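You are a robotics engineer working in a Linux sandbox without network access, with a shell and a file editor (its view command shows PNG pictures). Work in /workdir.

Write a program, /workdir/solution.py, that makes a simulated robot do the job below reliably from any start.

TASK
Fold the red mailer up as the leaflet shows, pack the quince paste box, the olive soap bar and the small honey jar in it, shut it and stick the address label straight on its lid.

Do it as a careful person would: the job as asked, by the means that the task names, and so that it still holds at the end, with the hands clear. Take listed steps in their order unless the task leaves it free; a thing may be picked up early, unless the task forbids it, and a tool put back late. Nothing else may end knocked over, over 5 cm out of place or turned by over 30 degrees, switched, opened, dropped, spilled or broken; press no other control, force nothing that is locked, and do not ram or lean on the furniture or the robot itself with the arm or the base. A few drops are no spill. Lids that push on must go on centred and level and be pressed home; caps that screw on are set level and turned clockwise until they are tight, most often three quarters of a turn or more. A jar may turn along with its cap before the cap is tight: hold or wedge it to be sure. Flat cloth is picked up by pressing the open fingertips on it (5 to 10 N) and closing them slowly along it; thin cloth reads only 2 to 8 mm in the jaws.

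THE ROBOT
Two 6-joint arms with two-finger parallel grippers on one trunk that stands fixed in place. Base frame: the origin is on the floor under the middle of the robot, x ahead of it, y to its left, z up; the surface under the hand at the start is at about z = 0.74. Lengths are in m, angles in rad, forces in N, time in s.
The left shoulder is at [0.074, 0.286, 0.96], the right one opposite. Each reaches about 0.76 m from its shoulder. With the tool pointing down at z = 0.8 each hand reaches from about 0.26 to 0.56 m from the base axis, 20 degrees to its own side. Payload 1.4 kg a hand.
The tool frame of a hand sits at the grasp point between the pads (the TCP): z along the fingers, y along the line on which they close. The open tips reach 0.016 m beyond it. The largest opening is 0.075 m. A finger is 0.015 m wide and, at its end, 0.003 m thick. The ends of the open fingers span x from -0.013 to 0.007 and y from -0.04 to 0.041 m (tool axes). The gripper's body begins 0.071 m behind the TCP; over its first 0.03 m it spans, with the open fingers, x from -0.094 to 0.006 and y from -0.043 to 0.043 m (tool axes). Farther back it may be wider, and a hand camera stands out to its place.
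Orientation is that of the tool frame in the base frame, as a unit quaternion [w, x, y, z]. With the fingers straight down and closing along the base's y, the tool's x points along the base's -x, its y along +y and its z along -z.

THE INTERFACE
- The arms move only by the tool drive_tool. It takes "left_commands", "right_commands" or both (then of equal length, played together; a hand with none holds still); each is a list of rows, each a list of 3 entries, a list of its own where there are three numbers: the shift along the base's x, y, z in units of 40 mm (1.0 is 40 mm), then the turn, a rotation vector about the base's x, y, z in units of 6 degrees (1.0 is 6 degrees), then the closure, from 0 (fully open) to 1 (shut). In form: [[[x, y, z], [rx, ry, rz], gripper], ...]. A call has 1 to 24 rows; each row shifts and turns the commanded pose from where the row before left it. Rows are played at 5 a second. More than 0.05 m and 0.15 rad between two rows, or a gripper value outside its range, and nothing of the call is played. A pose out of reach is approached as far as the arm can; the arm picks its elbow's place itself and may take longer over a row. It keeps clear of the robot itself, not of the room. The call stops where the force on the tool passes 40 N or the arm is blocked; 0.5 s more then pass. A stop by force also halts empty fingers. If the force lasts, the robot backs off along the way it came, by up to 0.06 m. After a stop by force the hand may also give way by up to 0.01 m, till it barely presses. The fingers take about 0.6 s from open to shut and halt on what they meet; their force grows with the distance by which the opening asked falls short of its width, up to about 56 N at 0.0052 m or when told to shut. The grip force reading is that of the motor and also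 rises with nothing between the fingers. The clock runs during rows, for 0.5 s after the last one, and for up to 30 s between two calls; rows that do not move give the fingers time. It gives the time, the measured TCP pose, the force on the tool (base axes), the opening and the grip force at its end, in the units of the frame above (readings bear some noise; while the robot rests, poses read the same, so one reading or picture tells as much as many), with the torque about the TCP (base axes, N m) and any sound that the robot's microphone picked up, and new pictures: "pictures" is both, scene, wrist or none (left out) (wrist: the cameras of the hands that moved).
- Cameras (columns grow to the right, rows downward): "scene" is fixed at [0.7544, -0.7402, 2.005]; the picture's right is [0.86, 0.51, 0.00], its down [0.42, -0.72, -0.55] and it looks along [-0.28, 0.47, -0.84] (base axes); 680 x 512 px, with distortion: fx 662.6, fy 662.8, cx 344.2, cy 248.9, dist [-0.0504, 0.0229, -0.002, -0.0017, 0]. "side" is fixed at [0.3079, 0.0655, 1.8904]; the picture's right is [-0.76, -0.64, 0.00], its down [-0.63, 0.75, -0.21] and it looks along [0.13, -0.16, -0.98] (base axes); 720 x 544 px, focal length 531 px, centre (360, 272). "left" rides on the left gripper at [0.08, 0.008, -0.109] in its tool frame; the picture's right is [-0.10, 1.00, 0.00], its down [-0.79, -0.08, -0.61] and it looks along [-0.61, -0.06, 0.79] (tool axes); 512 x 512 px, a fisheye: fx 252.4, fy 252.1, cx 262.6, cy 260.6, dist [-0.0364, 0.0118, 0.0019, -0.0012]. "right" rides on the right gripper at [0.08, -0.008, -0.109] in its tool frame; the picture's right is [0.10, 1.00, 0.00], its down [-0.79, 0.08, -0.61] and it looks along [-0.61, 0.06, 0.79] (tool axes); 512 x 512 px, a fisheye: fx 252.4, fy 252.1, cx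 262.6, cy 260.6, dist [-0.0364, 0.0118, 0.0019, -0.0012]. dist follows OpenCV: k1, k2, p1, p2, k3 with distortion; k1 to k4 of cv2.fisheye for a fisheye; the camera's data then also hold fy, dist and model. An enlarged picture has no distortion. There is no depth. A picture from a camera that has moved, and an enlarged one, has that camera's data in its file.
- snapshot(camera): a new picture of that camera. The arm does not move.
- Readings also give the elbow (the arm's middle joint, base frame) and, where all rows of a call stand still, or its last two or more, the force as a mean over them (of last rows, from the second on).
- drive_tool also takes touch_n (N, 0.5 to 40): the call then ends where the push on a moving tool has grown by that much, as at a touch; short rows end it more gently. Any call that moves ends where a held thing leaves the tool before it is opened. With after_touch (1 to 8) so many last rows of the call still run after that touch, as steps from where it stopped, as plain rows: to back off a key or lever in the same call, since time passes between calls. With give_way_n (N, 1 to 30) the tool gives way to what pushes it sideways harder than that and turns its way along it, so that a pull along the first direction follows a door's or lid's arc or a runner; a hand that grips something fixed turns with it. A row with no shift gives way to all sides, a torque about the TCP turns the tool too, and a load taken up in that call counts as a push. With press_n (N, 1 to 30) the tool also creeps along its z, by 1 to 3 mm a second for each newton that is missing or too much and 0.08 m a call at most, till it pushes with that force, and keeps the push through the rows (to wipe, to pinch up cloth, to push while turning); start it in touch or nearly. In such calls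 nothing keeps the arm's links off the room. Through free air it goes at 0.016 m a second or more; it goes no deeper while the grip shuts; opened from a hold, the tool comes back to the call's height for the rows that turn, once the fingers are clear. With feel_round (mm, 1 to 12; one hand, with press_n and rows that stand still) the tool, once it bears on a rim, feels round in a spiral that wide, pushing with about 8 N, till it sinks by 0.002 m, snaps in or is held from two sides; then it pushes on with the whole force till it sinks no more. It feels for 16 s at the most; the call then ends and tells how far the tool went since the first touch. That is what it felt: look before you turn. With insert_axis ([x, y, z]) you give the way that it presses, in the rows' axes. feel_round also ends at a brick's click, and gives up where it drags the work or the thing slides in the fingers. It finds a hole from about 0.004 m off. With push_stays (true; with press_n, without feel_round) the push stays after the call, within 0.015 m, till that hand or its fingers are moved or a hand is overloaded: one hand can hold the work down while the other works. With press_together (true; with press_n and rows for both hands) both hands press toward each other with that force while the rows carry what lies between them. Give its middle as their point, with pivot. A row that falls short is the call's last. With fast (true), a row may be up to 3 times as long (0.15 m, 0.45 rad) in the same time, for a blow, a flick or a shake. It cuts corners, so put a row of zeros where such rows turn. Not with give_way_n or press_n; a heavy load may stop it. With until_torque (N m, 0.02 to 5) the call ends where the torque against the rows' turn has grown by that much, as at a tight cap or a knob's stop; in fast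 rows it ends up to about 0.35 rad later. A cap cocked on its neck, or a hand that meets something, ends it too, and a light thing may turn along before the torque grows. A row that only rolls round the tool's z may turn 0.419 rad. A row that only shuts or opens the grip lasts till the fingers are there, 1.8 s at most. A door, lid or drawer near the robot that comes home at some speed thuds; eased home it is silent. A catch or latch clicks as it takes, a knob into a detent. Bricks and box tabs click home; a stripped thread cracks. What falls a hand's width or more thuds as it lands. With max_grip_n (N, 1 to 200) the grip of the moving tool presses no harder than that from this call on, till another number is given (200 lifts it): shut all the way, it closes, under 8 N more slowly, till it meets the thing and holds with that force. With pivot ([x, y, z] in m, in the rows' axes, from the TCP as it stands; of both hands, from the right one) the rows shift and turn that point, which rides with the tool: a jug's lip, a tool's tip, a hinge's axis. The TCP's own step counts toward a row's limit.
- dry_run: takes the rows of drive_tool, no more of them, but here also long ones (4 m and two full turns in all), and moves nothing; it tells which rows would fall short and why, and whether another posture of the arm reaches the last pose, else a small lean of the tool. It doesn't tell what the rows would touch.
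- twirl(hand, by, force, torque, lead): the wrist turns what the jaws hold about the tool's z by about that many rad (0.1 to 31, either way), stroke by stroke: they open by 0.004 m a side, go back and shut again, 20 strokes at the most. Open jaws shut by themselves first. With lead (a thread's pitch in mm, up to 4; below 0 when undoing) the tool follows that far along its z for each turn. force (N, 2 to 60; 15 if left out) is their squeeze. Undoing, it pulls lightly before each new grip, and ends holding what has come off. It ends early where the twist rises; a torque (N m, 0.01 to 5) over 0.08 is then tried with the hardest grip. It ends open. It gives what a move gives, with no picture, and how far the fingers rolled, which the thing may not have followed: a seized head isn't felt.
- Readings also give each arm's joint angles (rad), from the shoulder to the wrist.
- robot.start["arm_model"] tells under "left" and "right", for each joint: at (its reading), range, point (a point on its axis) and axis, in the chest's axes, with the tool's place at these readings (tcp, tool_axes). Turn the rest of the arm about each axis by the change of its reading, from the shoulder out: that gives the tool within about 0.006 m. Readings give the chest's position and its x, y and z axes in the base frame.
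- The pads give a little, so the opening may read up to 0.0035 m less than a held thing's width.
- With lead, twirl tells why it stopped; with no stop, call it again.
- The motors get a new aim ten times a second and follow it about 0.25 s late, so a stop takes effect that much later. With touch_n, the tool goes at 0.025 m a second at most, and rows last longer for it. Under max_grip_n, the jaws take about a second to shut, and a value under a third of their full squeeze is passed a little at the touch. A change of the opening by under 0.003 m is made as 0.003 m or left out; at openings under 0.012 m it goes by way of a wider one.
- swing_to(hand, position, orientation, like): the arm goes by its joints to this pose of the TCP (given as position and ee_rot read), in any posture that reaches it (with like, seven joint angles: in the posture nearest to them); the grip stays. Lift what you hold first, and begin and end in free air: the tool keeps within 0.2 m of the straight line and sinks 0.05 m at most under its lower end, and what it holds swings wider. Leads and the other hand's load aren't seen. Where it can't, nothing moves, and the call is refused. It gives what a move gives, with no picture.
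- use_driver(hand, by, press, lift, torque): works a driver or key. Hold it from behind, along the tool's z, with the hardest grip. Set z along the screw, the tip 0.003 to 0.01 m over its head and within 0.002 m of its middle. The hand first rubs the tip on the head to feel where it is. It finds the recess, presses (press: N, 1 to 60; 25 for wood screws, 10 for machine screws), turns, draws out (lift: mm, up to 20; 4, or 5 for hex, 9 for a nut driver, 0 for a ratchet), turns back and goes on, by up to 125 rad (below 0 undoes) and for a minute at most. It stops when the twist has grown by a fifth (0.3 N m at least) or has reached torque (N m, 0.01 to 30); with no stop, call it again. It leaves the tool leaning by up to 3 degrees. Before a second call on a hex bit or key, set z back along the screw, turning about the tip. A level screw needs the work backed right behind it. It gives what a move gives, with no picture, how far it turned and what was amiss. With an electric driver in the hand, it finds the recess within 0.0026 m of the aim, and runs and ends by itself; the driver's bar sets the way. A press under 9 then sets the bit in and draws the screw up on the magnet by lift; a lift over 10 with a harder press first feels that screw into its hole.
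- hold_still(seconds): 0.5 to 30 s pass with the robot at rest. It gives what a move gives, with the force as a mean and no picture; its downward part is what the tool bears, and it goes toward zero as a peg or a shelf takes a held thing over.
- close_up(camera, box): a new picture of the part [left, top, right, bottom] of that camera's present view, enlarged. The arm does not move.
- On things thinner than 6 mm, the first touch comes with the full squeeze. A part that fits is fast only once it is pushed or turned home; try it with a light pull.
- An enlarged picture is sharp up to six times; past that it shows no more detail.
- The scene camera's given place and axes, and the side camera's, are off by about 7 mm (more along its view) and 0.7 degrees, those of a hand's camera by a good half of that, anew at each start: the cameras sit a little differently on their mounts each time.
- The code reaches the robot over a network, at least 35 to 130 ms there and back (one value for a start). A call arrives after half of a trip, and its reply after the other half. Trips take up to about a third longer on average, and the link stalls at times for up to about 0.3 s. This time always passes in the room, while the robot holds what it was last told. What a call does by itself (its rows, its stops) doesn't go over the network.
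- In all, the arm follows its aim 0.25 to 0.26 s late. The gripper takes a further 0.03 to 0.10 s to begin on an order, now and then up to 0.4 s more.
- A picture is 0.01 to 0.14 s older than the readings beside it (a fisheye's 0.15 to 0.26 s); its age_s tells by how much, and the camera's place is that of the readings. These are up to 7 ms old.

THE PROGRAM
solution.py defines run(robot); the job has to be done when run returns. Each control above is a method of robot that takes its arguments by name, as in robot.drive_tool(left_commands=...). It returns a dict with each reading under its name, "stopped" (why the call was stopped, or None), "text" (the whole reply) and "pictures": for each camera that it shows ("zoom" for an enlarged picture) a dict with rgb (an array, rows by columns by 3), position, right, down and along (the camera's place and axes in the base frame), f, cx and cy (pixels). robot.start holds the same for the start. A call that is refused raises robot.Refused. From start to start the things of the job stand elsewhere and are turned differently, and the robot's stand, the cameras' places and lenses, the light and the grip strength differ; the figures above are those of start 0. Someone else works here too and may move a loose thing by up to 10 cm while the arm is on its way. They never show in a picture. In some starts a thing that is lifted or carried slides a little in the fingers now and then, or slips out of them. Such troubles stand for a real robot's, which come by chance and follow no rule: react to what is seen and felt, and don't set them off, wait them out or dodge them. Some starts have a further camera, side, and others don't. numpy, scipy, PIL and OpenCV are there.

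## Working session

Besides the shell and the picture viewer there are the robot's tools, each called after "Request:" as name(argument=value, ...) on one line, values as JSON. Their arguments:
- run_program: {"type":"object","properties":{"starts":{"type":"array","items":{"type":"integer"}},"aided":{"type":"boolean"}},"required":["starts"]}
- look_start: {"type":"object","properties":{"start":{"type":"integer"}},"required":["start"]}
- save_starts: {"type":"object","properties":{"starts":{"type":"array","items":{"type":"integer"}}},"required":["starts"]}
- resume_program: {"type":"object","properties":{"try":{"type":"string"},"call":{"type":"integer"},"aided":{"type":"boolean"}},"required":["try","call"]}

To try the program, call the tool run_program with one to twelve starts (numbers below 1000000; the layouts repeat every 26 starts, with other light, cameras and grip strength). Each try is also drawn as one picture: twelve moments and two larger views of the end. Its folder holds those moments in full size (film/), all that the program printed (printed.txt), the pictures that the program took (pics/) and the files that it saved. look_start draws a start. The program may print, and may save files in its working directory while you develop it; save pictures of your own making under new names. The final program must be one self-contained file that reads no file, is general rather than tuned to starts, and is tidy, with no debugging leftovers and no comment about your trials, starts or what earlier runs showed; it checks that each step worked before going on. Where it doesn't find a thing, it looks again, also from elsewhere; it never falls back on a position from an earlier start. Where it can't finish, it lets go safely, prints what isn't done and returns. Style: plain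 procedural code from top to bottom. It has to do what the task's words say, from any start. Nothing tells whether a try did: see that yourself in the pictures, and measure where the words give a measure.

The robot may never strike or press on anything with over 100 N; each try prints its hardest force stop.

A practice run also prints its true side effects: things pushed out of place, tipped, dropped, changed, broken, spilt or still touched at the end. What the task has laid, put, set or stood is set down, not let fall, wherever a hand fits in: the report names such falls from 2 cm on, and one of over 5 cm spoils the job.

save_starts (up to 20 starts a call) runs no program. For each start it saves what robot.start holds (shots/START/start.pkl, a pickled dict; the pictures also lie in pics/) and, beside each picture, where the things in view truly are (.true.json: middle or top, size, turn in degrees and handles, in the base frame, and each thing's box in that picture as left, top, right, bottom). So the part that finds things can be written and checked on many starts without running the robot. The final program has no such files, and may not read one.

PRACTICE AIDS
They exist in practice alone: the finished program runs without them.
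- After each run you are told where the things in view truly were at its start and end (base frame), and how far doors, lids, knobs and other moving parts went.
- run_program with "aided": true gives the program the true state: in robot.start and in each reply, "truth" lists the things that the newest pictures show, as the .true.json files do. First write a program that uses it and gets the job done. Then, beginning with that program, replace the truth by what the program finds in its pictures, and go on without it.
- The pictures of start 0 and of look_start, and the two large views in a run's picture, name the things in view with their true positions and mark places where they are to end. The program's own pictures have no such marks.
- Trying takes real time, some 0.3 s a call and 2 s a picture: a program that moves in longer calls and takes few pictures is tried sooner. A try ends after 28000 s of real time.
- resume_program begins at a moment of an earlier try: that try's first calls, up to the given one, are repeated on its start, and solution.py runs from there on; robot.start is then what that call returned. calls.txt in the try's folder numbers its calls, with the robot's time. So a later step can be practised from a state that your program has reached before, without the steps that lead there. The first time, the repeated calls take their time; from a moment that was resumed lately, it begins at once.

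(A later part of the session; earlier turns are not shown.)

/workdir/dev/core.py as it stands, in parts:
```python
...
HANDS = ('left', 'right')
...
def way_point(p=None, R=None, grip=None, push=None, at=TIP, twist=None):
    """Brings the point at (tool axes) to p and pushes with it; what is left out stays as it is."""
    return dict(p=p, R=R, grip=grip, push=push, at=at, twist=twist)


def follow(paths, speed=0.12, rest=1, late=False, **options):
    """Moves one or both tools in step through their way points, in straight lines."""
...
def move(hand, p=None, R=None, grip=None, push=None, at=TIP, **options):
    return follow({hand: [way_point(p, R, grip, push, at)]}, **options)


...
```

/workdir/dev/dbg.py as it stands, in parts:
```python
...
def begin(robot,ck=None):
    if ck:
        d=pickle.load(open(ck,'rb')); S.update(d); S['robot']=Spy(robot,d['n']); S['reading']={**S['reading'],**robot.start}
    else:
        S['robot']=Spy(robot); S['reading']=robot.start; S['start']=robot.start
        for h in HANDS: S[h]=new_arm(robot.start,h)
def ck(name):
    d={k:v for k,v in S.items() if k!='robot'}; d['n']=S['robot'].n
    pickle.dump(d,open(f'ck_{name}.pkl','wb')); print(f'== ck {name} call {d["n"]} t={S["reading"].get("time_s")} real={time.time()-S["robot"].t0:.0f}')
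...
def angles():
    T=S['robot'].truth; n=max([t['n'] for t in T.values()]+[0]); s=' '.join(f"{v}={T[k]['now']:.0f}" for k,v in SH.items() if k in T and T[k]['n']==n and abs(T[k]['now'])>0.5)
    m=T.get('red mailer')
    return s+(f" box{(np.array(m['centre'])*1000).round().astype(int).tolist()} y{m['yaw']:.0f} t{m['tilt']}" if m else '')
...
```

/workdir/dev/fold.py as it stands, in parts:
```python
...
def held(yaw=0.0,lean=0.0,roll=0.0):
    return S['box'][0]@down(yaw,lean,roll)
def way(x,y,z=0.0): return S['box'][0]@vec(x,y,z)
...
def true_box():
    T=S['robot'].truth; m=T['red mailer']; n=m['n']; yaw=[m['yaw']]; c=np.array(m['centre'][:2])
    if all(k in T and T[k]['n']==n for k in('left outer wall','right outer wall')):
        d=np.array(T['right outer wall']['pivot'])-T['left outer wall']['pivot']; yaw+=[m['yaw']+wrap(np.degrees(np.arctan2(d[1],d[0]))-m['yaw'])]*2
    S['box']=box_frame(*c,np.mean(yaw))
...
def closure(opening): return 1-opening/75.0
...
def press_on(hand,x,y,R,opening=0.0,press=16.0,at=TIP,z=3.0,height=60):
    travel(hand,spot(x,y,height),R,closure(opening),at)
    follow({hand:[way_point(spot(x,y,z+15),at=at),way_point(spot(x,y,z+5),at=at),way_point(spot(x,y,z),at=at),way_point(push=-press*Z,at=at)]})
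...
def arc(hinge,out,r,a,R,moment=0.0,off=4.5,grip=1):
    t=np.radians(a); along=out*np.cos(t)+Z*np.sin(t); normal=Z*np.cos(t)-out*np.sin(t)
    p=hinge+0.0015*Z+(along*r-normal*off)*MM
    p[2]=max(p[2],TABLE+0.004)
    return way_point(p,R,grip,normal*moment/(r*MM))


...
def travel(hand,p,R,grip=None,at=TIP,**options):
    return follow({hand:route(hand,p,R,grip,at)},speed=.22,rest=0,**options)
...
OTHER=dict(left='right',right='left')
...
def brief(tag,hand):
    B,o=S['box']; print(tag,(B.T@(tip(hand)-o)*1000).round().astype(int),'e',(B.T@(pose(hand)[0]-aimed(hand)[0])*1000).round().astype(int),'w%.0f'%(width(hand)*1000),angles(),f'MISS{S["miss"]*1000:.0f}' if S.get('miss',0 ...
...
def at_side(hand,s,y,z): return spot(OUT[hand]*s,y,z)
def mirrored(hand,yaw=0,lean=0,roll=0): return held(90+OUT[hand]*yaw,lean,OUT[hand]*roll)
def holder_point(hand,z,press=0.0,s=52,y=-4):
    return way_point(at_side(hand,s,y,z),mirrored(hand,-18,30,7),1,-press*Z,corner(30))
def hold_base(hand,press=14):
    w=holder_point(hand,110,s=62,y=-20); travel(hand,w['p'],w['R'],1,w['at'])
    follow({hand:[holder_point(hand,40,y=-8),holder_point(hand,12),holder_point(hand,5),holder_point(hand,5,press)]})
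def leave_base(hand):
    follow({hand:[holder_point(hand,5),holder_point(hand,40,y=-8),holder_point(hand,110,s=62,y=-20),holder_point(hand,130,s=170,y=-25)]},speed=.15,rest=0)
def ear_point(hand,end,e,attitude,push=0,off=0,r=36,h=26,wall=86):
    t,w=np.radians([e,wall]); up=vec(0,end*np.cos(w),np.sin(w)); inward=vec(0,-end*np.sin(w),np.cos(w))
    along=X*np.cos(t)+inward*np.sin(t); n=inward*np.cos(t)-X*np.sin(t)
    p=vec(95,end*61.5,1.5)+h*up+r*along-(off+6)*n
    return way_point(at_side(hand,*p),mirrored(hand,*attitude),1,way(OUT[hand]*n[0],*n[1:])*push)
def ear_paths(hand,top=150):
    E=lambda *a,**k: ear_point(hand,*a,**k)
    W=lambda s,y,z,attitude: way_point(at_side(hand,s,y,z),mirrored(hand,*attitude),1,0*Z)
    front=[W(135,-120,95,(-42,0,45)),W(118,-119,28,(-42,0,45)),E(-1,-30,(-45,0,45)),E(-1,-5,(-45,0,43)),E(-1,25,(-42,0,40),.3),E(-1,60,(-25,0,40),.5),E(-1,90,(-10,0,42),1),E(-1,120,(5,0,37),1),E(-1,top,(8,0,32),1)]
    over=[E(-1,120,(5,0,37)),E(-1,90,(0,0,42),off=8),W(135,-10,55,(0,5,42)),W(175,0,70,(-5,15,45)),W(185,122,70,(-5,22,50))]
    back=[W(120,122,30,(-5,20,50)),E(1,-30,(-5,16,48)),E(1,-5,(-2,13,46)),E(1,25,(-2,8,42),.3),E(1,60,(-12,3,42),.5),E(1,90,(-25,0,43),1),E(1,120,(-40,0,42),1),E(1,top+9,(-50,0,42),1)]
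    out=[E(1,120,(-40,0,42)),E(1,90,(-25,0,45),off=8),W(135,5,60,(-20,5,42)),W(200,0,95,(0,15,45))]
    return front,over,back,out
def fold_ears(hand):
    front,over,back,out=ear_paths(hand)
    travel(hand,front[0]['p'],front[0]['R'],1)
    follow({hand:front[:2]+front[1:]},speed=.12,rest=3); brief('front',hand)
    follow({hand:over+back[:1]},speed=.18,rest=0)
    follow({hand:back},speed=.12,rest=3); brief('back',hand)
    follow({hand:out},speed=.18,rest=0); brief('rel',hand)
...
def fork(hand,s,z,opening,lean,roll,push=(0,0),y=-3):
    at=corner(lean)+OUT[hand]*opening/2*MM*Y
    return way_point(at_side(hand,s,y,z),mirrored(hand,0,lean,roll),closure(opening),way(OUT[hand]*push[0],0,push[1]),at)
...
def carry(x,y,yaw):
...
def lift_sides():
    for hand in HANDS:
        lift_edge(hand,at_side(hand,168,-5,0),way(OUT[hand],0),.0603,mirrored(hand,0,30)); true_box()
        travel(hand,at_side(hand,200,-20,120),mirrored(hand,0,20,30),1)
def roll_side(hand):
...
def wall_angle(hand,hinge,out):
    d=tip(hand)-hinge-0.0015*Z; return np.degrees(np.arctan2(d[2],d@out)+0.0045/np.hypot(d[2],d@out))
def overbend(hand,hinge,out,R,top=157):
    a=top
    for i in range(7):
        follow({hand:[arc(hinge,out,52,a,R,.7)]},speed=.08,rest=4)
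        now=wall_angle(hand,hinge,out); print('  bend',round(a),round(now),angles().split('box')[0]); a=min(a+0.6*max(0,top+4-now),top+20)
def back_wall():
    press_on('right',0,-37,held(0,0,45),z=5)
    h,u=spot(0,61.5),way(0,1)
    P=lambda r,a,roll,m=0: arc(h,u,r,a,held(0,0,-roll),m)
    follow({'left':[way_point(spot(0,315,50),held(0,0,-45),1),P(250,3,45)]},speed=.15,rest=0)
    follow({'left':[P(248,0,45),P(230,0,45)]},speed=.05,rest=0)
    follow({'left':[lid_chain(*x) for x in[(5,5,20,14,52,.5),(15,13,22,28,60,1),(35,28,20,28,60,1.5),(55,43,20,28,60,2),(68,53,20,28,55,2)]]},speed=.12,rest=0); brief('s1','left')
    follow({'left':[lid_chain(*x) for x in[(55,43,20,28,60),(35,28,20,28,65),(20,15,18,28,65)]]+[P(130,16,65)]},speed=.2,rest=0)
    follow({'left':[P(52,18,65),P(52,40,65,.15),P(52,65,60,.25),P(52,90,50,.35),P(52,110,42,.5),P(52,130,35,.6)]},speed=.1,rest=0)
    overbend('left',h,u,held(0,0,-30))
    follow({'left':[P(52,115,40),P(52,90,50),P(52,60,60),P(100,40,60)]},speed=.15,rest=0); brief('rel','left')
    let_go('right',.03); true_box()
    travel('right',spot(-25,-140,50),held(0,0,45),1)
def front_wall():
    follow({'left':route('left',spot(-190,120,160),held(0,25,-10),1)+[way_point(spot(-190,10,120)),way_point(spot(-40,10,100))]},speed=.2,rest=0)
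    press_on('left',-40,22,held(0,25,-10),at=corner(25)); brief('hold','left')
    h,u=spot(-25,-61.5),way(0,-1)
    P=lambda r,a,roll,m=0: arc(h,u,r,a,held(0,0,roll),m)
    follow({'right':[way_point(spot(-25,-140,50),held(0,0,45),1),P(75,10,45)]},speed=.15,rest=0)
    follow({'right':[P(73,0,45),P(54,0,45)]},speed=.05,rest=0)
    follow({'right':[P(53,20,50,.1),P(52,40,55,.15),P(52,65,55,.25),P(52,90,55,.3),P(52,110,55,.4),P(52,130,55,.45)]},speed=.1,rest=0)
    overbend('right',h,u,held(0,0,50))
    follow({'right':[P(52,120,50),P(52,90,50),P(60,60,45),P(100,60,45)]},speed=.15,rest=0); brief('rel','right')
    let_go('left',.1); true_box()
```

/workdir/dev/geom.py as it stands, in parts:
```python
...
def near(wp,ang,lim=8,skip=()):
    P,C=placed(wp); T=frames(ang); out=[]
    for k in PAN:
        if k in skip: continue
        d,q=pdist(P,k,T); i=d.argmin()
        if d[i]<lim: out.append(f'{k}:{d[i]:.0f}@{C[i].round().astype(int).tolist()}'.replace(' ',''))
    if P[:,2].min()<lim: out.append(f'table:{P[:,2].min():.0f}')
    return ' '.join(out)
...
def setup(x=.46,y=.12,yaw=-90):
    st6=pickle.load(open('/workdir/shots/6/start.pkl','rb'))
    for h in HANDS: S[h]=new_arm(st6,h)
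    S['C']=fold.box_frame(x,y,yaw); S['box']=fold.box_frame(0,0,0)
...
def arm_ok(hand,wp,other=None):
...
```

```bash
cd /workdir; cat dev/g5.py; cat > dev/g6.py <<'E'
import sys; sys.path.insert(0,'/workdir/dev')
from geom import *
from fold import *
setup(.46,.12,-90)
for hand in HANDS:
  o=holder_point(OTHER[hand],5)
  W=lambda s,y,z,att: way_point(at_side(hand,s,y,z),mirrored(hand,*att),1,0*Z)
  for B,pts in((74,[(135,100,35),(84,92,35),(84,78,35)]),(93,[(84,66,35)])):
    ang=dict(F=75,B=B,lf=81,rf=81,lb=80,rb=80,lid=-14,RI=16,LI=16)
    for att in[(-5,20,50),(20,0,55),(30,-10,55),(0,0,60),(10,10,62)]:
      for p in pts:
        w=W(*p,att); print(hand[0],B,att,p,near(w,ang,6),arm_ok(hand,w,o))
E
python3 dev/g6.py
```

```text
import sys; sys.path.insert(0,'/workdir/dev')
from fold import *
from geom import *
import geom
setup(.46,.12)
geom.FING=geom.FING[::6]; geom.BODY=geom.BODY[::4]
W={}
for h in HANDS:
    f,ov,b,out=ear_paths(h); u,l,c=side_paths(h)
    W[h]=[ik(h,w)[0] for w in (f[-1],f[-2],b[-1],c[-1],c[-2],fork(h,91,28,9,25,4))]
states=[frames(dict(F=90,B=88,lid=-3,lf=92,lb=92,rf=92,rb=92,LO=90,LT=90,LI=90,RO=90,RT=90,RI=90))]
def score(x,show=False):
    s,y,yaw,lean,roll=x; out=[]
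    for o in HANDS:
        hold=way_point(at_side(o,s,y,5),mirrored(o,yaw,lean,roll),1,at=corner(30)); q,miss=ik(o,hold)
        cl=min(clearance(OTHER[o],w,q) for w in W[OTHER[o]])*1000
        p,R=world(hold); cam=(p+R@(vec(.08,0,-.115)-hold['at']))[0]*1000
        out+=[cl-14,cam-200,15-miss*1e4]
    P,C=placed(hold); out+=[min(pdist(P,k,states[0])[0].min() for k in PAN if k!='base')]
    if show: print(np.round(x),np.round(out[:2]),round(out[-1]),[round(1000*clearance('left',w,q)) for w in W['left']])
    return min(out)

for x in [(50,-5,-12,30,8),(45,-8,0,30,10),(45,-5,-25,30,8),(45,0,-35,30,5),(40,-8,-20,30,12),(35,-10,0,30,15),(55,-8,0,28,5),(45,-10,10,35,12),(45,0,-45,35,0)]: score(x,True)
l 74 (-5, 20, 50) (135, 100, 35)  
l 74 (-5, 20, 50) (84, 92, 35) B:-1@[6,-8,-8] lb:-1@[6,-9,-15] lw:-1@[-18,-14,-34] 
l 74 (-5, 20, 50) (84, 78, 35) B:-1@[2,5,7] lb:-1@[-6,-8,-9] lw:-1@[-50,-17,-46] 
l 74 (20, 0, 55) (135, 100, 35)  j4:2 MISS48
l 74 (20, 0, 55) (84, 92, 35) lw:-1@[-3,-38,-71] j4:2 MISS40
l 74 (20, 0, 55) (84, 78, 35) B:-1@[6,0,9] lb:-1@[6,-6,-1] lw:-1@[-12,-30,-71] j4:2 MISS25
l 74 (30, -10, 55) (135, 100, 35)  j4:2 MISS71
l 74 (30, -10, 55) (84, 92, 35)  j4:2 MISS67
l 74 (30, -10, 55) (84, 78, 35) B:-1@[6,-3,12] lb:2@[6,-6,3] lw:-1@[6,-43,-94] j4:2 MISS52
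l 74 (0, 0, 60) (135, 100, 35)  j4:2 MISS24
l 74 (0, 0, 60) (84, 92, 35) lw:-1@[-18,-40,-71]  MISS12
l 74 (0, 0, 60) (84, 78, 35) B:-1@[2,-5,5] lb:-1@[4,-7,-3] lw:-1@[-33,-43,-71] j4:4
l 74 (10, 10, 62) (135, 100, 35)  j4:2 MISS20
l 74 (10, 10, 62) (84, 92, 35) lw:-1@[-24,-43,-71] j4:13 MISS8
l 74 (10, 10, 62) (84, 78, 35) B:-1@[5,-1,14] lb:-1@[6,-6,-2] lw:-1@[-39,-43,-71] j4:9
l 93 (-5, 20, 50) (84, 66, 35) B:-1@[3,4,11] lb:-1@[1,-9,-14] lw:-1@[-46,-43,-78] 
l 93 (20, 0, 55) (84, 66, 35) B:-1@[6,-2,9] lb:1@[6,4,9] lw:3@[6,-43,-71] j4:2 MISS21
l 93 (30, -10, 55) (84, 66, 35) B:-1@[6,0,14] lb:3@[6,3,13] j4:2 MISS48
l 93 (0, 0, 60) (84, 66, 35) B:-1@[5,-6,3] lb:-1@[6,5,4] lw:-1@[-3,-43,-71] j4:14
l 93 (10, 10, 62) (84, 66, 35) B:-1@[4,0,8] lb:-1@[6,-1,1] lw:1@[-9,-43,-71] 
r 74 (-5, 20, 50) (135, 100, 35)  
r 74 (-5, 20, 50) (84, 92, 35) B:-1@[6,8,-8] rb:-1@[6,9,-15] rw:-1@[-18,14,-34] 
r 74 (-5, 20, 50) (84, 78, 35) B:-1@[2,-5,7] rb:-1@[-6,8,-9] rw:-1@[-50,17,-46] 
r 74 (20, 0, 55) (135, 100, 35)  j3:2 MISS65
r 74 (20, 0, 55) (84, 92, 35) rw:-1@[-3,38,-71] j3:2 MISS64
r 74 (20, 0, 55) (84, 78, 35) B:-1@[6,0,9] rb:-1@[6,6,-1] rw:-1@[-12,30,-71] j3:2 MISS53
r 74 (30, -10, 55) (135, 100, 35)   MISS89
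r 74 (30, -10, 55) (84, 92, 35)   MISS97
r 74 (30, -10, 55) (84, 78, 35) B:-1@[6,3,12] rb:2@[6,6,3] rw:-1@[6,43,-94]  MISS81
r 74 (0, 0, 60) (135, 100, 35)  
r 74 (0, 0, 60) (84, 92, 35) rw:-1@[-18,40,-71] 
r 74 (0, 0, 60) (84, 78, 35) B:-1@[2,5,5] rb:-1@[4,7,-3] rw:-1@[-33,43,-71] 
r 74 (10, 10, 62) (135, 100, 35)  
r 74 (10, 10, 62) (84, 92, 35) rw:-1@[-24,43,-71] 
r 74 (10, 10, 62) (84, 78, 35) B:-1@[5,1,14] rb:-1@[6,6,-2] rw:-1@[-39,43,-71] 
r 93 (-5, 20, 50) (84, 66, 35) B:-1@[3,-4,11] rb:-1@[1,9,-14] rw:-1@[-46,43,-78] 
r 93 (20, 0, 55) (84, 66, 35) B:-1@[6,2,9] rb:1@[6,-4,9] rw:3@[6,43,-71] j3:2 MISS44
r 93 (30, -10, 55) (84, 66, 35) B:-1@[6,0,14] rb:3@[6,-3,13]  MISS66
r 93 (0, 0, 60) (84, 66, 35) B:-1@[5,6,3] rb:-1@[6,-5,4] rw:-1@[-5,43,-74] 
r 93 (10, 10, 62) (84, 66, 35) B:-1@[4,0,8] rb:-1@[6,1,1] rw:1@[-9,43,-71] 
```

```bash
cd /workdir; cat >> dev/fold.py <<'E'
def seat_ears(hand):
    R=mirrored(hand,0,33,5); P=lambda y,z,opening=None,push=0*Z: way_point(at_side(hand,97,y,z),R,opening if opening is None else closure(opening),push)
    travel(hand,P(0,100)['p'],R,closure(45))
    for end in(1,-1):
        follow({hand:[P(end*32,60),P(end*32,33)]},speed=.1,rest=0)
        follow({hand:[P(end*32,33,0)]},rest=3,max_grip_n=5); brief('ear',hand)
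        follow({hand:[P(end*22,18,push=way(0,-end,-2))]},speed=.04,rest=15); brief('seated',hand)
        follow({hand:[P(end*24,22),P(end*26,25,45)]},speed=.05,max_grip_n=200); brief('open',hand)
    follow({hand:[P(-10,100)]},speed=.15,rest=0)
E
cat > solution.py <<'E'
import sys
sys.path.insert(0,'/workdir/dev')
from fold import *
@main
def run(robot):
    begin(robot,'/workdir/runs/046_start6/ck_f.pkl'); true_box()
    hand='right'; seat_ears(hand); ck('f')
    roll_side(hand)
    ck('g')
    follow({hand:[fork(hand,91,28,9,25,4,(-4,0))]},speed=.05,rest=3,pictures='wrist'); brief('pinch',hand)
E
```

```text
(no output)
```

Request:
resume_program(try="046_start6", call=141, aided=true)

```text
start 6: the program ran to its end; ended at 352 s after 23 calls; force stops 0; side effects: fp box is still touched; fp box right side is still touched; fp box right inner is still touched; picture: runs/047_start6/film.png
truly, at the start (base frame, m): red mailer middle [0.38, -0.051, 0.741], turned -84.0 degrees; quince paste box middle [0.555, 0.309, 0.749], turned 170.0 degrees; red mailer inside top [0.384, -0.051, 0.743], turned -84.0 degrees; olive soap bar middle [0.338, 0.341, 0.749], turned 68.0 degrees; small honey jar middle [0.404, -0.472, 0.759], turned -104.0 degrees; address label middle [0.532, -0.446, 0.815], turned -114.0 degrees; red mailer left front ear middle [0.276, 0.062, 0.741], turned to -0.0 degrees (shut 90.0, open 0.0); red mailer right inner wall middle [0.4, -0.249, 0.741], turned to 0.0 degrees (shut 90.0, open 0.0); red mailer right wall top middle [0.397, -0.215, 0.741], turned to 0.0 degrees (shut 90.0, open 0.0); red mailer right outer wall middle [0.393, -0.18, 0.741], turned to 0.0 degrees (shut 90.0, open 0.0); red mailer right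 front ear middle [0.301, -0.182, 0.741], turned to -0.0 degrees (shut 90.0, open 0.0); red mailer left outer wall middle [0.367, 0.078, 0.741], turned to 0.0 degrees (shut 90.0, open 0.0); red mailer left wall top middle [0.363, 0.113, 0.741], turned to 0.0 degrees (shut 90.0, open 0.0); red mailer left inner wall middle [0.36, 0.147, 0.741], turned to 0.0 degrees (shut 90.0, open 0.0); red mailer front wall middle [0.288, -0.06, 0.741], turned to 0.0 degrees (shut 90.0, open 0.0); red mailer right back ear middle [0.484, -0.163, 0.741], turned to 0.0 degrees (shut 90.0, open 0.0)
truly, at the end (base frame, m): red mailer middle [0.467, 0.033, 0.741], turned -89.0 degrees; quince paste box middle [0.555, 0.309, 0.749], turned 170.0 degrees; red mailer inside top [0.471, 0.033, 0.743], turned -89.0 degrees; olive soap bar middle [0.338, 0.341, 0.749], turned 68.0 degrees; small honey jar middle [0.404, -0.472, 0.759], turned -104.0 degrees; address label middle [0.532, -0.446, 0.815], turned -114.0 degrees; red mailer right wall top middle [0.468, -0.063, 0.807], turned to 46.5 degrees (shut 90.0, open 0.0); red mailer right inner wall middle [0.468, -0.055, 0.778], turned to 124.0 degrees (shut 90.0, open 0.0); red mailer right outer wall middle [0.468, -0.065, 0.773], turned to 90.4 degrees (shut 90.0, open 0.0); red mailer right front ear middle [0.43, -0.063, 0.775], turned to 89.9 degrees (shut 90.0, open 0.0); red mailer right back ear middle [0.508, -0.062, 0.776], turned to 89.9 degrees (shut 90.0, open 0.0); red mailer left front ear middle [0.427, 0.131, 0.775], turned to 81.2 degrees (shut 90.0, open 0.0); red mailer left back ear middle [0.506, 0.133, 0.776], turned to 78.8 degrees (shut 90.0, open 0.0); red mailer left outer wall middle [0.466, 0.163, 0.742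], turned to 0.0 degrees (shut 90.0, open 0.0); red mailer front wall middle [0.401, 0.032, 0.772], turned to 81.9 degrees (shut 90.0, open 0.0); red mailer back wall middle [0.534, 0.033, 0.773], turned to 81.0 degrees (shut 90.0, open 0.0)
truly, parts that move: red mailer left front ear turns from 90 (shut) to 0 (open) degrees: -0 at the start, -30.2 to 155.2 on the way, 81.2 at the end; red mailer right inner wall turns from 90 (shut) to 0 (open) degrees: 0 at the start, 0 to 124.8 on the way, 124 at the end; red mailer right wall top turns from 90 (shut) to 0 (open) degrees: 0 at the start, -0.4 to 46.5 on the way, 46.5 at the end; red mailer right outer wall turns from 90 (shut) to 0 (open) degrees: 0 at the start, -0.1 to 90.7 on the way, 90.4 at the end; red mailer right front ear turns from 90 (shut) to 0 (open) degrees: -0 at the start, -30.2 to 154.1 on the way, 89.9 at the end; red mailer left outer wall turns from 90 (shut) to 0 (open) degrees: 0 at the start, 0 to 0 on the way, 0 at the end; red mailer left wall top turns from 90 (shut) to 0 (open) degrees: 0 at the start, 0 to 0.2 on the way, 0 at the end; red mailer left inner wall turns from 90 (shut) to 0 (open) degrees: 0 at the start, -0.1 to 0.1 on the way, 0.1 at the end
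ear [98 30 31] e [ 1 -2 -2] w4 F=75 B=74 lf=81 rf=81 lb=79 rb=86 RI=16 box[467, 33, 741] y-90 t0 
seated [94 24 23] e [-3  1  5] w4 F=75 B=83 lf=81 rf=81 lb=79 rb=91 RI=16 box[467, 33, 741] y-90 t0 
open [98 27 26] e [0 1 1] w44 F=75 B=84 lf=81 rf=81 lb=79 rb=76 RI=16 box[467, 33, 741] y-90 t0 
ear [ 99 -33  29] e [ 2 -1 -4] w4 F=73 B=84 lf=81 rf=87 lb=79 rb=76 box[467, 32, 741] y-89 t0 
seated [ 95 -22  22] e [-2  0  4] w4 F=86 B=84 lf=81 rf=89 lb=79 rb=76 RI=16 box[467, 32, 741] y-89 t0 
open [ 99 -27  21] e [ 2 -1 -4] w44 F=83 B=84 lf=81 rf=81 lb=79 rb=76 RI=16 box[467, 32, 741] y-89 t0 
== ck f call 151 t=327.9 real=39
lift [122   5 112] e [-4  1  5] w0 F=82 B=80 lf=81 rf=84 lb=79 rb=83 RO=63 RT=10 RI=33 box[467, 32, 741] y-89 t0 
curl [-1. -3. -3.] [145   2  80] e [-1 -2 -3] w64 F=82 B=80 lf=81 rf=85 lb=79 rb=84 RO=67 RT=7 RI=28 box[467, 32, 741] y-89 t0 
curl [ 2. -3. -7.] [110   1  74] e [ 1 -5 -9] w64 F=82 B=80 lf=81 rf=89 lb=79 rb=89 RO=87 RT=6 RI=26 box[467, 32, 741] y-89 t0 
curl [ 1. -1. -3.] [85  3 71] e [  2  -5 -10] w64 F=82 B=80 lf=81 rf=91 lb=79 rb=91 RO=91 RT=14 RI=41 box[467, 32, 741] y-89 t0 
curl [ 3. -1. -1.] [82  3 65] e [  4  -5 -10] w61 F=82 B=80 lf=81 rf=92 lb=79 rb=92 RO=91 RT=24 RI=50 box[467, 33, 741] y-89 t0 
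curl [1. 0. 3.] [78  4 59] e [ 4 -4 -7] w54 F=82 B=80 lf=81 rf=91 lb=79 rb=91 RO=90 RT=28 RI=69 box[467, 33, 741] y-89 t0 
curl [-2.  0.  4.] [78  5 50] e [ 1 -4 -4] w43 F=82 B=80 lf=81 rf=90 lb=79 rb=91 RO=90 RT=26 RI=93 box[467, 33, 741] y-89 t0 
curl [-4.  1.  9.] [83  5 44] e [-1 -3  4] w31 F=82 B=80 lf=81 rf=91 lb=79 rb=91 RO=90 RT=25 RI=114 box[467, 33, 741] y-89 t0 
curl [-7.  0. 10.] [85  5 41] e [-7 -3 11] w20 F=82 B=80 lf=81 rf=90 lb=79 rb=90 RO=90 RT=31 RI=125 box[467, 33, 741] y-89 t0 
== ck g call 163 t=349.8 real=71
pinch [91  7 39] e [-5  2  8] w12 F=82 B=81 lf=81 rf=90 lb=79 rb=90 RO=90 RT=46 RI=124 box[467, 33, 741] y-89 t0
```

```bash
cd /workdir; ls runs/047_start6/pics; python3 -c "
import cv2,glob
im=cv2.imread(glob.glob('runs/047_start6/pics/*right.png')[0])
c=im[80:330,200:380]
cv2.imwrite('pics/z1.png',cv2.resize(c,None,fx=4,fy=4,interpolation=cv2.INTER_CUBIC))
import json
T=json.load(open(glob.glob('shots/6/pics/*scene.true.json')[0]))
T=T if isinstance(T,list) else T.get('things',T)
for t in T:
    if 'ear' in t['name'] or 'wall top' in t['name']: print(t)
"
```

```text
208_right.json
208_right.png
{'name': 'red mailer left front ear', 'centre': [0.276, 0.062, 0.741], 'handles': [[0.278, 0.084, 0.741]], 'moves': 'turns', 'axis': [0.99, 0.1, 0.0], 'pivot': [0.277, 0.034, 0.741], 'now': -0.0, 'shut_open': [90.0, 0.0], 'box': [412, 311, 442, 336]}
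{'name': 'red mailer right wall top', 'centre': [0.397, -0.215, 0.741], 'moves': 'turns', 'axis': [-0.99, -0.1, 0.0], 'pivot': [0.396, -0.211, 0.741], 'now': 0.0, 'shut_open': [90.0, 0.0], 'box': [373, 227, 387, 230]}
{'name': 'red mailer right front ear', 'centre': [0.301, -0.182, 0.741], 'handles': [[0.307, -0.203, 0.741]], 'moves': 'turns', 'axis': [-0.99, -0.1, 0.0], 'pivot': [0.296, -0.155, 0.741], 'now': -0.0, 'shut_open': [90.0, 0.0]}
{'name': 'red mailer left wall top', 'centre': [0.363, 0.113, 0.741], 'moves': 'turns', 'axis': [0.99, 0.1, 0.0], 'pivot': [0.364, 0.11, 0.741], 'now': 0.0, 'shut_open': [90.0, 0.0], 'box': [349, 327, 409, 338]}
{'name': 'red mailer right back ear', 'centre': [0.484, -0.163, 0.741], 'handles': [[0.482, -0.186, 0.741]], 'moves': 'turns', 'axis': [-0.99, -0.1, 0.0], 'pivot': [0.483, -0.136, 0.741], 'now': 0.0, 'shut_open': [90.0, 0.0], 'box': [343, 228, 371, 245]}
```

View /workdir/pics/z1.png

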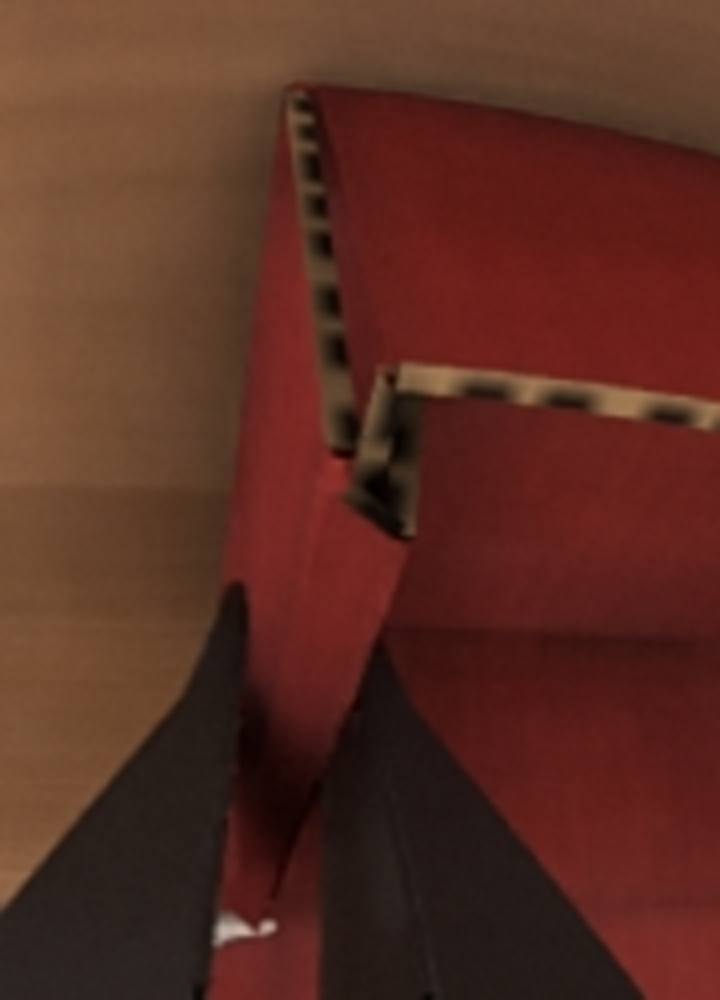

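```bash
cd /workdir; cat > solution.py <<'E'
import sys
sys.path.insert(0,'/workdir/dev')
from fold import *
@main
def run(robot):
    begin(robot,'/workdir/runs/047_start6/ck_g.pkl'); true_box()
    hand='right'
    follow({hand:[fork(hand,91,28,9,25,4,(-4,0))]},speed=.05,rest=3); brief('pinch',hand)
    move(hand,grip=1,rest=4); brief('full',hand); print(S['reading']['text'][:400])
    for z in (-10,-20):
        follow({hand:[fork(hand,91,33,0,25,0,(0,z))]},speed=.05,rest=3); brief('down',hand)
    follow({hand:[way_point(grip=1)]},rest=4,max_grip_n=12); brief('light',hand)
    follow({hand:[way_point(grip=1)]},rest=4,max_grip_n=200); brief('hard',hand)
    follow({hand:[fork(hand,91,33,0,25,0,(0,0))]},speed=.05,rest=1)
    follow({hand:[way_point(grip=closure(25))]},rest=4,pictures='wrist'); brief('open',hand)
E
```

```text
(no output)
```

Request:
resume_program(try="047_start6", call=163, aided=true)

```text
start 6: the program ran to its end; ended at 363 s after 8 calls; force stops 0; side effects: fp box is still touched; fp box right inner is still touched; picture: runs/048_start6/film.png
truly, at the start (base frame, m): red mailer middle [0.38, -0.051, 0.741], turned -84.0 degrees; quince paste box middle [0.555, 0.309, 0.749], turned 170.0 degrees; red mailer inside top [0.384, -0.051, 0.743], turned -84.0 degrees; olive soap bar middle [0.338, 0.341, 0.749], turned 68.0 degrees; small honey jar middle [0.404, -0.472, 0.759], turned -104.0 degrees; address label middle [0.532, -0.446, 0.815], turned -114.0 degrees; red mailer left front ear middle [0.276, 0.062, 0.741], turned to -0.0 degrees (shut 90.0, open 0.0); red mailer right inner wall middle [0.4, -0.249, 0.741], turned to 0.0 degrees (shut 90.0, open 0.0); red mailer right wall top middle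 [0.397, -0.215, 0.741], turned to 0.0 degrees (shut 90.0, open 0.0); red mailer right outer wall middle [0.393, -0.18, 0.741], turned to 0.0 degrees (shut 90.0, open 0.0); red mailer right front ear middle [0.301, -0.182, 0.741], turned to -0.0 degrees (shut 90.0, open 0.0); red mailer left outer wall middle [0.367, 0.078, 0.741], turned to 0.0 degrees (shut 90.0, open 0.0); red mailer left wall top middle [0.363, 0.113, 0.741], turned to 0.0 degrees (shut 90.0, open 0.0); red mailer left inner wall middle [0.36, 0.147, 0.741], turned to 0.0 degrees (shut 90.0, open 0.0); red mailer front wall middle [0.288, -0.06, 0.741], turned to 0.0 degrees (shut 90.0, open 0.0); red mailer right back ear middle [0.484, -0.163, 0.741], turned to 0.0 degrees (shut 90.0, open 0.0)
truly, at the end (base frame, m): red mailer middle [0.468, 0.033, 0.741], turned -89.0 degrees; quince paste box middle [0.555, 0.309, 0.749], turned 170.0 degrees; red mailer inside top [0.472, 0.033, 0.743], turned -89.0 degrees; olive soap bar middle [0.338, 0.341, 0.749], turned 68.0 degrees; small honey jar middle [0.404, -0.472, 0.759], turned -104.0 degrees; address label middle [0.532, -0.446, 0.815], turned -114.0 degrees; red mailer right inner wall middle [0.468, -0.052, 0.779], turned to 111.1 degrees (shut 90.0, open 0.0); red mailer right outer wall middle [0.469, -0.066, 0.773], turned to 89.4 degrees (shut 90.0, open 0.0); red mailer right wall top middle [0.469, -0.064, 0.807], turned to 51.8 degrees (shut 90.0, open 0.0); red mailer right front ear middle [0.43, -0.063, 0.775], turned to 89.4 degrees (shut 90.0, open 0.0); red mailer right back ear middle [0.507, -0.062, 0.775], turned to 89.4 degrees (shut 90.0, open 0.0); red mailer left front ear middle [0.428, 0.131, 0.775], turned to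 81.2 degrees (shut 90.0, open 0.0); red mailer left back ear middle [0.505, 0.133, 0.775], turned to 78.8 degrees (shut 90.0, open 0.0); red mailer left outer wall middle [0.466, 0.163, 0.742], turned to 0.0 degrees (shut 90.0, open 0.0); red mailer front wall middle [0.402, 0.032, 0.772], turned to 82.4 degrees (shut 90.0, open 0.0); red mailer back wall middle [0.533, 0.033, 0.773], turned to 82.4 degrees (shut 90.0, open 0.0)
truly, parts that move: red mailer left front ear turns from 90 (shut) to 0 (open) degrees: -0 at the start, -0 to 81.2 on the way, 81.2 at the end; red mailer right inner wall turns from 90 (shut) to 0 (open) degrees: 0 at the start, 0 to 124.8 on the way, 111.1 at the end; red mailer right wall top turns from 90 (shut) to 0 (open) degrees: 0 at the start, 0 to 60.2 on the way, 51.8 at the end; red mailer right outer wall turns from 90 (shut) to 0 (open) degrees: 0 at the start, 0 to 90.7 on the way, 89.4 at the end; red mailer right front ear turns from 90 (shut) to 0 (open) degrees: -0 at the start, -0 to 92.4 on the way, 89.4 at the end; red mailer left outer wall turns from 90 (shut) to 0 (open) degrees: 0 at the start, 0 to 0 on the way, 0 at the end; red mailer left wall top turns from 90 (shut) to 0 (open) degrees: 0 at the start, 0 to 0 on the way, 0 at the end; red mailer left inner wall turns from 90 (shut) to 0 (open) degrees: 0 at the start, 0 to 0.1 on the way, 0.1 at the end
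pinch [91  6 40] e [-5  2  9] w12 F=82 B=81 lf=81 rf=90 lb=79 rb=90 RO=90 RT=46 RI=124 box[467, 33, 741] y-89 t0 
full [92  6 39] e [-3  1  8] w9 F=82 B=82 lf=81 rf=90 lb=79 rb=90 RO=90 RT=54 RI=124 box[467, 33, 741] y-89 t0 
time_s: 353.5
left_position: [0.4476, 0.0757, 0.7608]
left_ee_rot: [0.28, -0.148, 0.948, -0.018]
left_ft_force: [-2.4, 0.5, 25.5]
left_mean force: [-2.83, 0.05, 24.71]
left_torque: [-0.01, 0.11, 0.0]
left_gripper_width: 0.0
left_grasp_force: 40.9
left_joint angles: [0.581, 0.675, 0.0, 1.904, 0.098, 1.913, 0.81]
left_elbow: [0.2147, 0.198, 1.1661]
right_position: [0.466, -0.0653, 0.7892]
right_ee_r
down [95  5 38] e [3 0 1] w8 F=82 B=82 lf=81 rf=90 lb=79 rb=90 RO=90 RT=57 RI=122 box[467, 33, 741] y-89 t0 
down [96  3 37] e [ 4 -1  1] w8 F=82 B=82 lf=81 rf=90 lb=79 rb=90 RO=90 RT=58 RI=121 box[467, 33, 741] y-89 t0 
light [97  2 33] e [ 5 -2 -3] w9 F=82 B=82 lf=81 rf=90 lb=79 rb=90 RO=90 RT=60 RI=120 box[467, 33, 741] y-89 t0 
hard [97  2 32] e [ 5 -2 -4] w8 F=82 B=82 lf=81 rf=90 lb=79 rb=90 RO=90 RT=60 RI=119 box[467, 33, 741] y-89 t0 
open [92  6 35] e [ 1  2 -1] w25 F=82 B=82 lf=81 rf=89 lb=79 rb=89 RO=89 RT=52 RI=111 box[468, 33, 741] y-89 t0
```

```bash
cd /workdir; ls runs/045_start6/film; sed -n 60,76p runs/045_start6/calls.txt | cut -c1-150; cat runs/045_start6/solution.py; cat dev/mont.py
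```

```text
00_117s.png
01_125s.png
02_133s.png
03_149s.png
04_160s.png
05_171s.png
06_180s.png
07_190s.png
08_201s.png
09_226s.png
10_239s.png
11_246s.png
60 127.1 s drive_tool
61 128.3 s drive_tool
62 132.7 s drive_tool
63 135.8 s drive_tool
64 139.5 s drive_tool
65 141.3 s drive_tool
66 142.9 s drive_tool
67 144.5 s drive_tool
68 146.1 s drive_tool
69 147.7 s drive_tool
70 149.3 s drive_tool
71 150.8 s drive_tool
72 153.3 s drive_tool
73 154.9 s drive_tool
74 156.1 s drive_tool
75 160.4 s drive_tool
76 161.4 s drive_tool
import sys
sys.path.insert(0,'/workdir/dev')
from fold import *
@main
def run(robot):
    begin(robot,'/workdir/runs/027_start6/ck_b.pkl'); true_box()
    back_wall(); ck('c'); front_wall(); ck('d')
    carry(.465,.03,-90); lift_sides(); ck('e')
    hold_base('right'); true_box(); fold_ears('left'); leave_base('right')
    hold_base('left',press=20); true_box(); fold_ears('right'); true_box()
    ck('f')
    hand='right'; roll_side(hand)
    ck('g')
    insist({hand:[fork(hand,91,28,9,25,4,(-4,0))],'left':[holder_point('left',5,20)]},speed=.05,rest=3,pictures='wrist'); brief('pinch',hand)
import sys,cv2,numpy as np
# usage: mont.py out cols width files...
out,cols,w=sys.argv[1],int(sys.argv[2]),int(sys.argv[3]); ims=[]
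for f in sys.argv[4:]:
    im=cv2.imread(f); im=cv2.resize(im,(w,int(im.shape[0]*w/im.shape[1])),interpolation=cv2.INTER_AREA)
    cv2.putText(im,f.split('/')[-1][:-4],(3,14),0,0.5,(0,255,255),1); ims.append(im)
H=max(i.shape[0] for i in ims); ims=[np.pad(i,((0,H-i.shape[0]),(0,0),(0,0))) for i in ims]
while len(ims)%cols: ims.append(ims[0]*0)
cv2.imwrite(out,np.vstack([np.hstack(ims[i:i+cols]) for i in range(0,len(ims),cols)]))
```

View /workdir/runs/045_start6/film/03_149s.png

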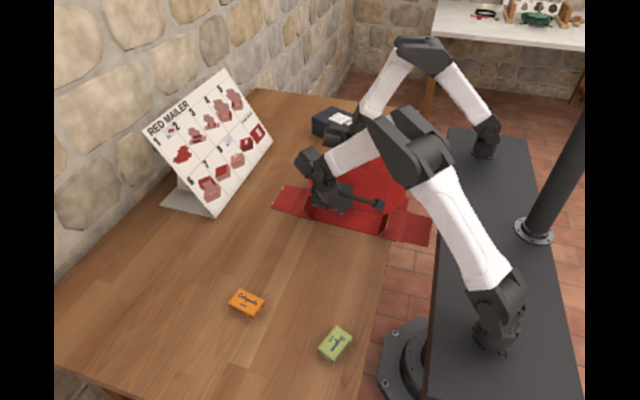

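```bash
cd /workdir; python3 - <<'E'
import re
s=open('dev/fold.py').read()
s=s.replace("def ear_point(hand,end,e,attitude,push=0,off=0,r=36,h=26,wall=86):","def ear_point(hand,end,e,attitude,push=0,off=0,r=40,h=14,wall=90):")
s=s.replace("def ear_paths(hand,top=150):","def ear_paths(hand,top=152):")
s=s.replace("front=[W(135,-120,95,(-42,0,45)),W(118,-119,28,(-42,0,45)),","front=[W(135,-128,95,(-42,0,45)),W(118,-126,18,(-42,0,45)),")
s=s.replace("W(185,122,70,(-5,22,50))]","W(185,126,70,(-5,24,50))]").replace("back=[W(120,122,30,(-5,20,50)),","back=[W(120,125,20,(-5,22,50)),")
open('dev/fold.py','w').write(s)
E
cat > dev/g6.py <<'E'
import sys; sys.path.insert(0,'/workdir/dev')
from geom import *
from fold import *
setup(.46,.12,-90)
hand='right'; o=holder_point('left',5); o2=holder_point('right',5)
f,ov,b,out=ear_paths(hand); f2,ov2,b2,out2=ear_paths('left')
base=dict(F=92,B=92,lid=-16,RI=16,LI=16,tk=15)
for ws,w2,es,key in((f,f2,[-50,-50,-30,-5,25,60,90,120,152],'rf'),(ov,ov2,[120,90,88,88,88],'rf'),(b,b2,[-50,-30,-5,25,60,90,120,152],'rb'),(out,out2,[120,90,88,88],'rb')):
    for w,wl,e in zip(ws,w2,es):
        a=dict(base,rf=88 if key=='rb' else -50,rb=-50); a[key]=e
        print(key,e,near(w,a,6),'|',arm_ok(hand,w,o),'|',arm_ok('left',wl,o2))
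E
python3 dev/g6.py
```

```text
rf -50  |  cam210 |  cam210
rf -50  |  cam212 |  cam212
rf -30 rf:-1@[-11,6,0] |  | 
rf -5 rf:-1@[-16,4,2] |  | 
rf 25 rf:0@[-9,3,14] |  | 
rf 60 rf:2@[-9,3,14] |  | 
rf 90 rf:1@[6,3,14] |  | 
rf 120 lid:1@[-94,43,-71] rf:-1@[6,3,14] rw:-1@[-94,38,-71] |  | 
rf 152 B:2@[-92,-11,-53] lid:-1@[-97,0,-55] rf:-1@[3,3,12] rb:2@[-97,-20,-55] rw:-1@[-99,2,-66] |  arms26 |  arms26
rf 120 lid:1@[-94,43,-71] rf:-1@[6,3,14] rw:-1@[-94,38,-71] |  | 
rf 90 rw:-1@[-94,43,-71] |  | 
rf 88  |  | 
rf 88  |  | 
rf 88  |  | 
rb -50 rb:1@[6,10,-16] |  | 
rb -30 rb:-1@[1,-2,8] |  | 
rb -5 rb:-1@[5,-1,14] |  | 
rb 25 rb:-1@[6,2,2] |  | 
rb 60 rb:-1@[6,4,11] |  | 
rb 90 rb:-1@[6,3,14] |  | 
rb 120 rf:1@[6,-5,-28] rb:1@[6,3,14] |  | 
rb 152 B:4@[-39,11,-20] rf:6@[6,-20,-55] rb:-1@[-8,2,8] rw:-1@[-76,40,-71] |  arms40 |  arms40
rb 120 rf:1@[6,-5,-28] rb:1@[6,3,14] |  | 
rb 90  |  | 
rb 88  |  | 
rb 88  |  | 
```

```bash
cd /workdir; python3 - <<'E'
s=open('dev/fold.py').read()
s=s.replace("E(-1,90,(-10,0,42),1),E(-1,120,(5,0,37),1),E(-1,top,(8,0,32),1)]","E(-1,90,(-15,3,42),1),E(-1,120,(-10,5,37),1),E(-1,top,(-8,6,33),1)]")
s=s.replace("over=[E(-1,120,(5,0,37)),E(-1,90,(0,0,42),off=8),W(135,-10,55,(0,5,42))","over=[E(-1,120,(-10,5,37)),E(-1,90,(-12,5,42),off=8),W(135,-15,50,(-8,8,42))")
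s=s.replace("E(1,120,(-40,0,42),1),E(1,top+9,(-50,0,42),1)]","E(1,120,(-40,3,42),1),E(1,top+9,(-52,5,42),1)]")
s=s.replace("follow({hand:front[:2]+front[1:]},speed=.12,rest=3)","follow({hand:front[:2]+front[1:]},speed=.12,rest=12)").replace("follow({hand:back},speed=.12,rest=3)","follow({hand:back},speed=.12,rest=12)")
s=s.replace("press_on('right',0,-37,held(0,0,45),z=5)","press_on('right',0,-42,held(0,0,52),z=5)")
s=s.replace("overbend('left',h,u,held(0,0,-30))","overbend('left',h,u,held(0,0,-30),166)").replace("overbend('right',h,u,held(0,0,50))","overbend('right',h,u,held(0,0,50),170)")
a=s.index("def overbend"); b=s.index("def back_wall")
s=s[:a]+'''def overbend(hand,hinge,out,R,top):
    a=top-6
    for i in range(6):
        follow({hand:[arc(hinge,out,52,a,R,.75)]},speed=.08,rest=5)
        now=wall_angle(hand,hinge,out); print('  bend',round(a),round(now),angles().split('box')[0]); a=min(a+0.7*max(0,top-now),top+25)
'''+s[b:]
open('dev/fold.py','w').write(s)
E
python3 dev/g6.py
cat > solution.py <<'E'
import sys
sys.path.insert(0,'/workdir/dev')
from fold import *
@main
def run(robot):
    begin(robot,'/workdir/runs/027_start6/ck_b.pkl'); true_box()
    back_wall(); ck('c'); front_wall(); ck('d')
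    carry(.465,.03,-90); lift_sides(); ck('e')
    hold_base('right'); true_box(); fold_ears('left'); leave_base('right')
    hold_base('left',press=20); true_box(); fold_ears('right'); true_box()
    ck('f')
    hand='right'; roll_side(hand)
    ck('g')
    follow({hand:[fork(hand,91,28,9,25,4,(-4,0))]},speed=.05,rest=3); brief('pinch',hand)
    move(hand,grip=1,rest=4); brief('full',hand)
    follow({hand:[fork(hand,91,33,0,25,0,(0,-20))]},speed=.05,rest=3); brief('down',hand)
    follow({hand:[way_point(grip=1)]},rest=4,max_grip_n=14); brief('light',hand)
    follow({hand:[fork(hand,91,30,0,25,0,(0,0))]},speed=.05,rest=1,max_grip_n=200)
    follow({hand:[way_point(grip=closure(25))]},rest=4,pictures='wrist'); brief('open',hand)
E
```

```text
rf -50  |  cam210 |  cam210
rf -50  |  cam212 |  cam212
rf -30 rf:-1@[-11,6,0] |  | 
rf -5 rf:-1@[-16,4,2] |  | 
rf 25 rf:0@[-9,3,14] |  | 
rf 60 rf:2@[-9,3,14] |  | 
rf 90 rf:0@[6,3,14] |  | 
rf 120 rf:-1@[5,4,11] |  | 
rf 152 F:2@[6,-4,-46] rf:-1@[4,0,8] |  | 
rf 120 rf:-1@[5,4,11] |  | 
rf 90  |  | 
rf 88  |  | 
rf 88  |  | 
rf 88  |  | 
rb -50 rb:1@[6,10,-16] |  | 
rb -30 rb:-1@[1,-2,8] |  | 
rb -5 rb:-1@[5,-1,14] |  | 
rb 25 rb:-1@[6,2,2] |  | 
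rb 60 rb:-1@[6,4,11] |  | 
rb 90 rb:-1@[6,3,14] |  | 
rb 120 rf:-1@[6,-5,-28] rb:0@[6,3,14] |  | 
rb 152 rf:-1@[6,-33,-71] rb:-1@[0,4,8] rw:2@[-88,43,-71] |  arms25 |  arms25
rb 120 rf:1@[6,-5,-28] rb:1@[6,3,14] |  | 
rb 90  |  | 
rb 88  |  | 
rb 88  |  | 
```

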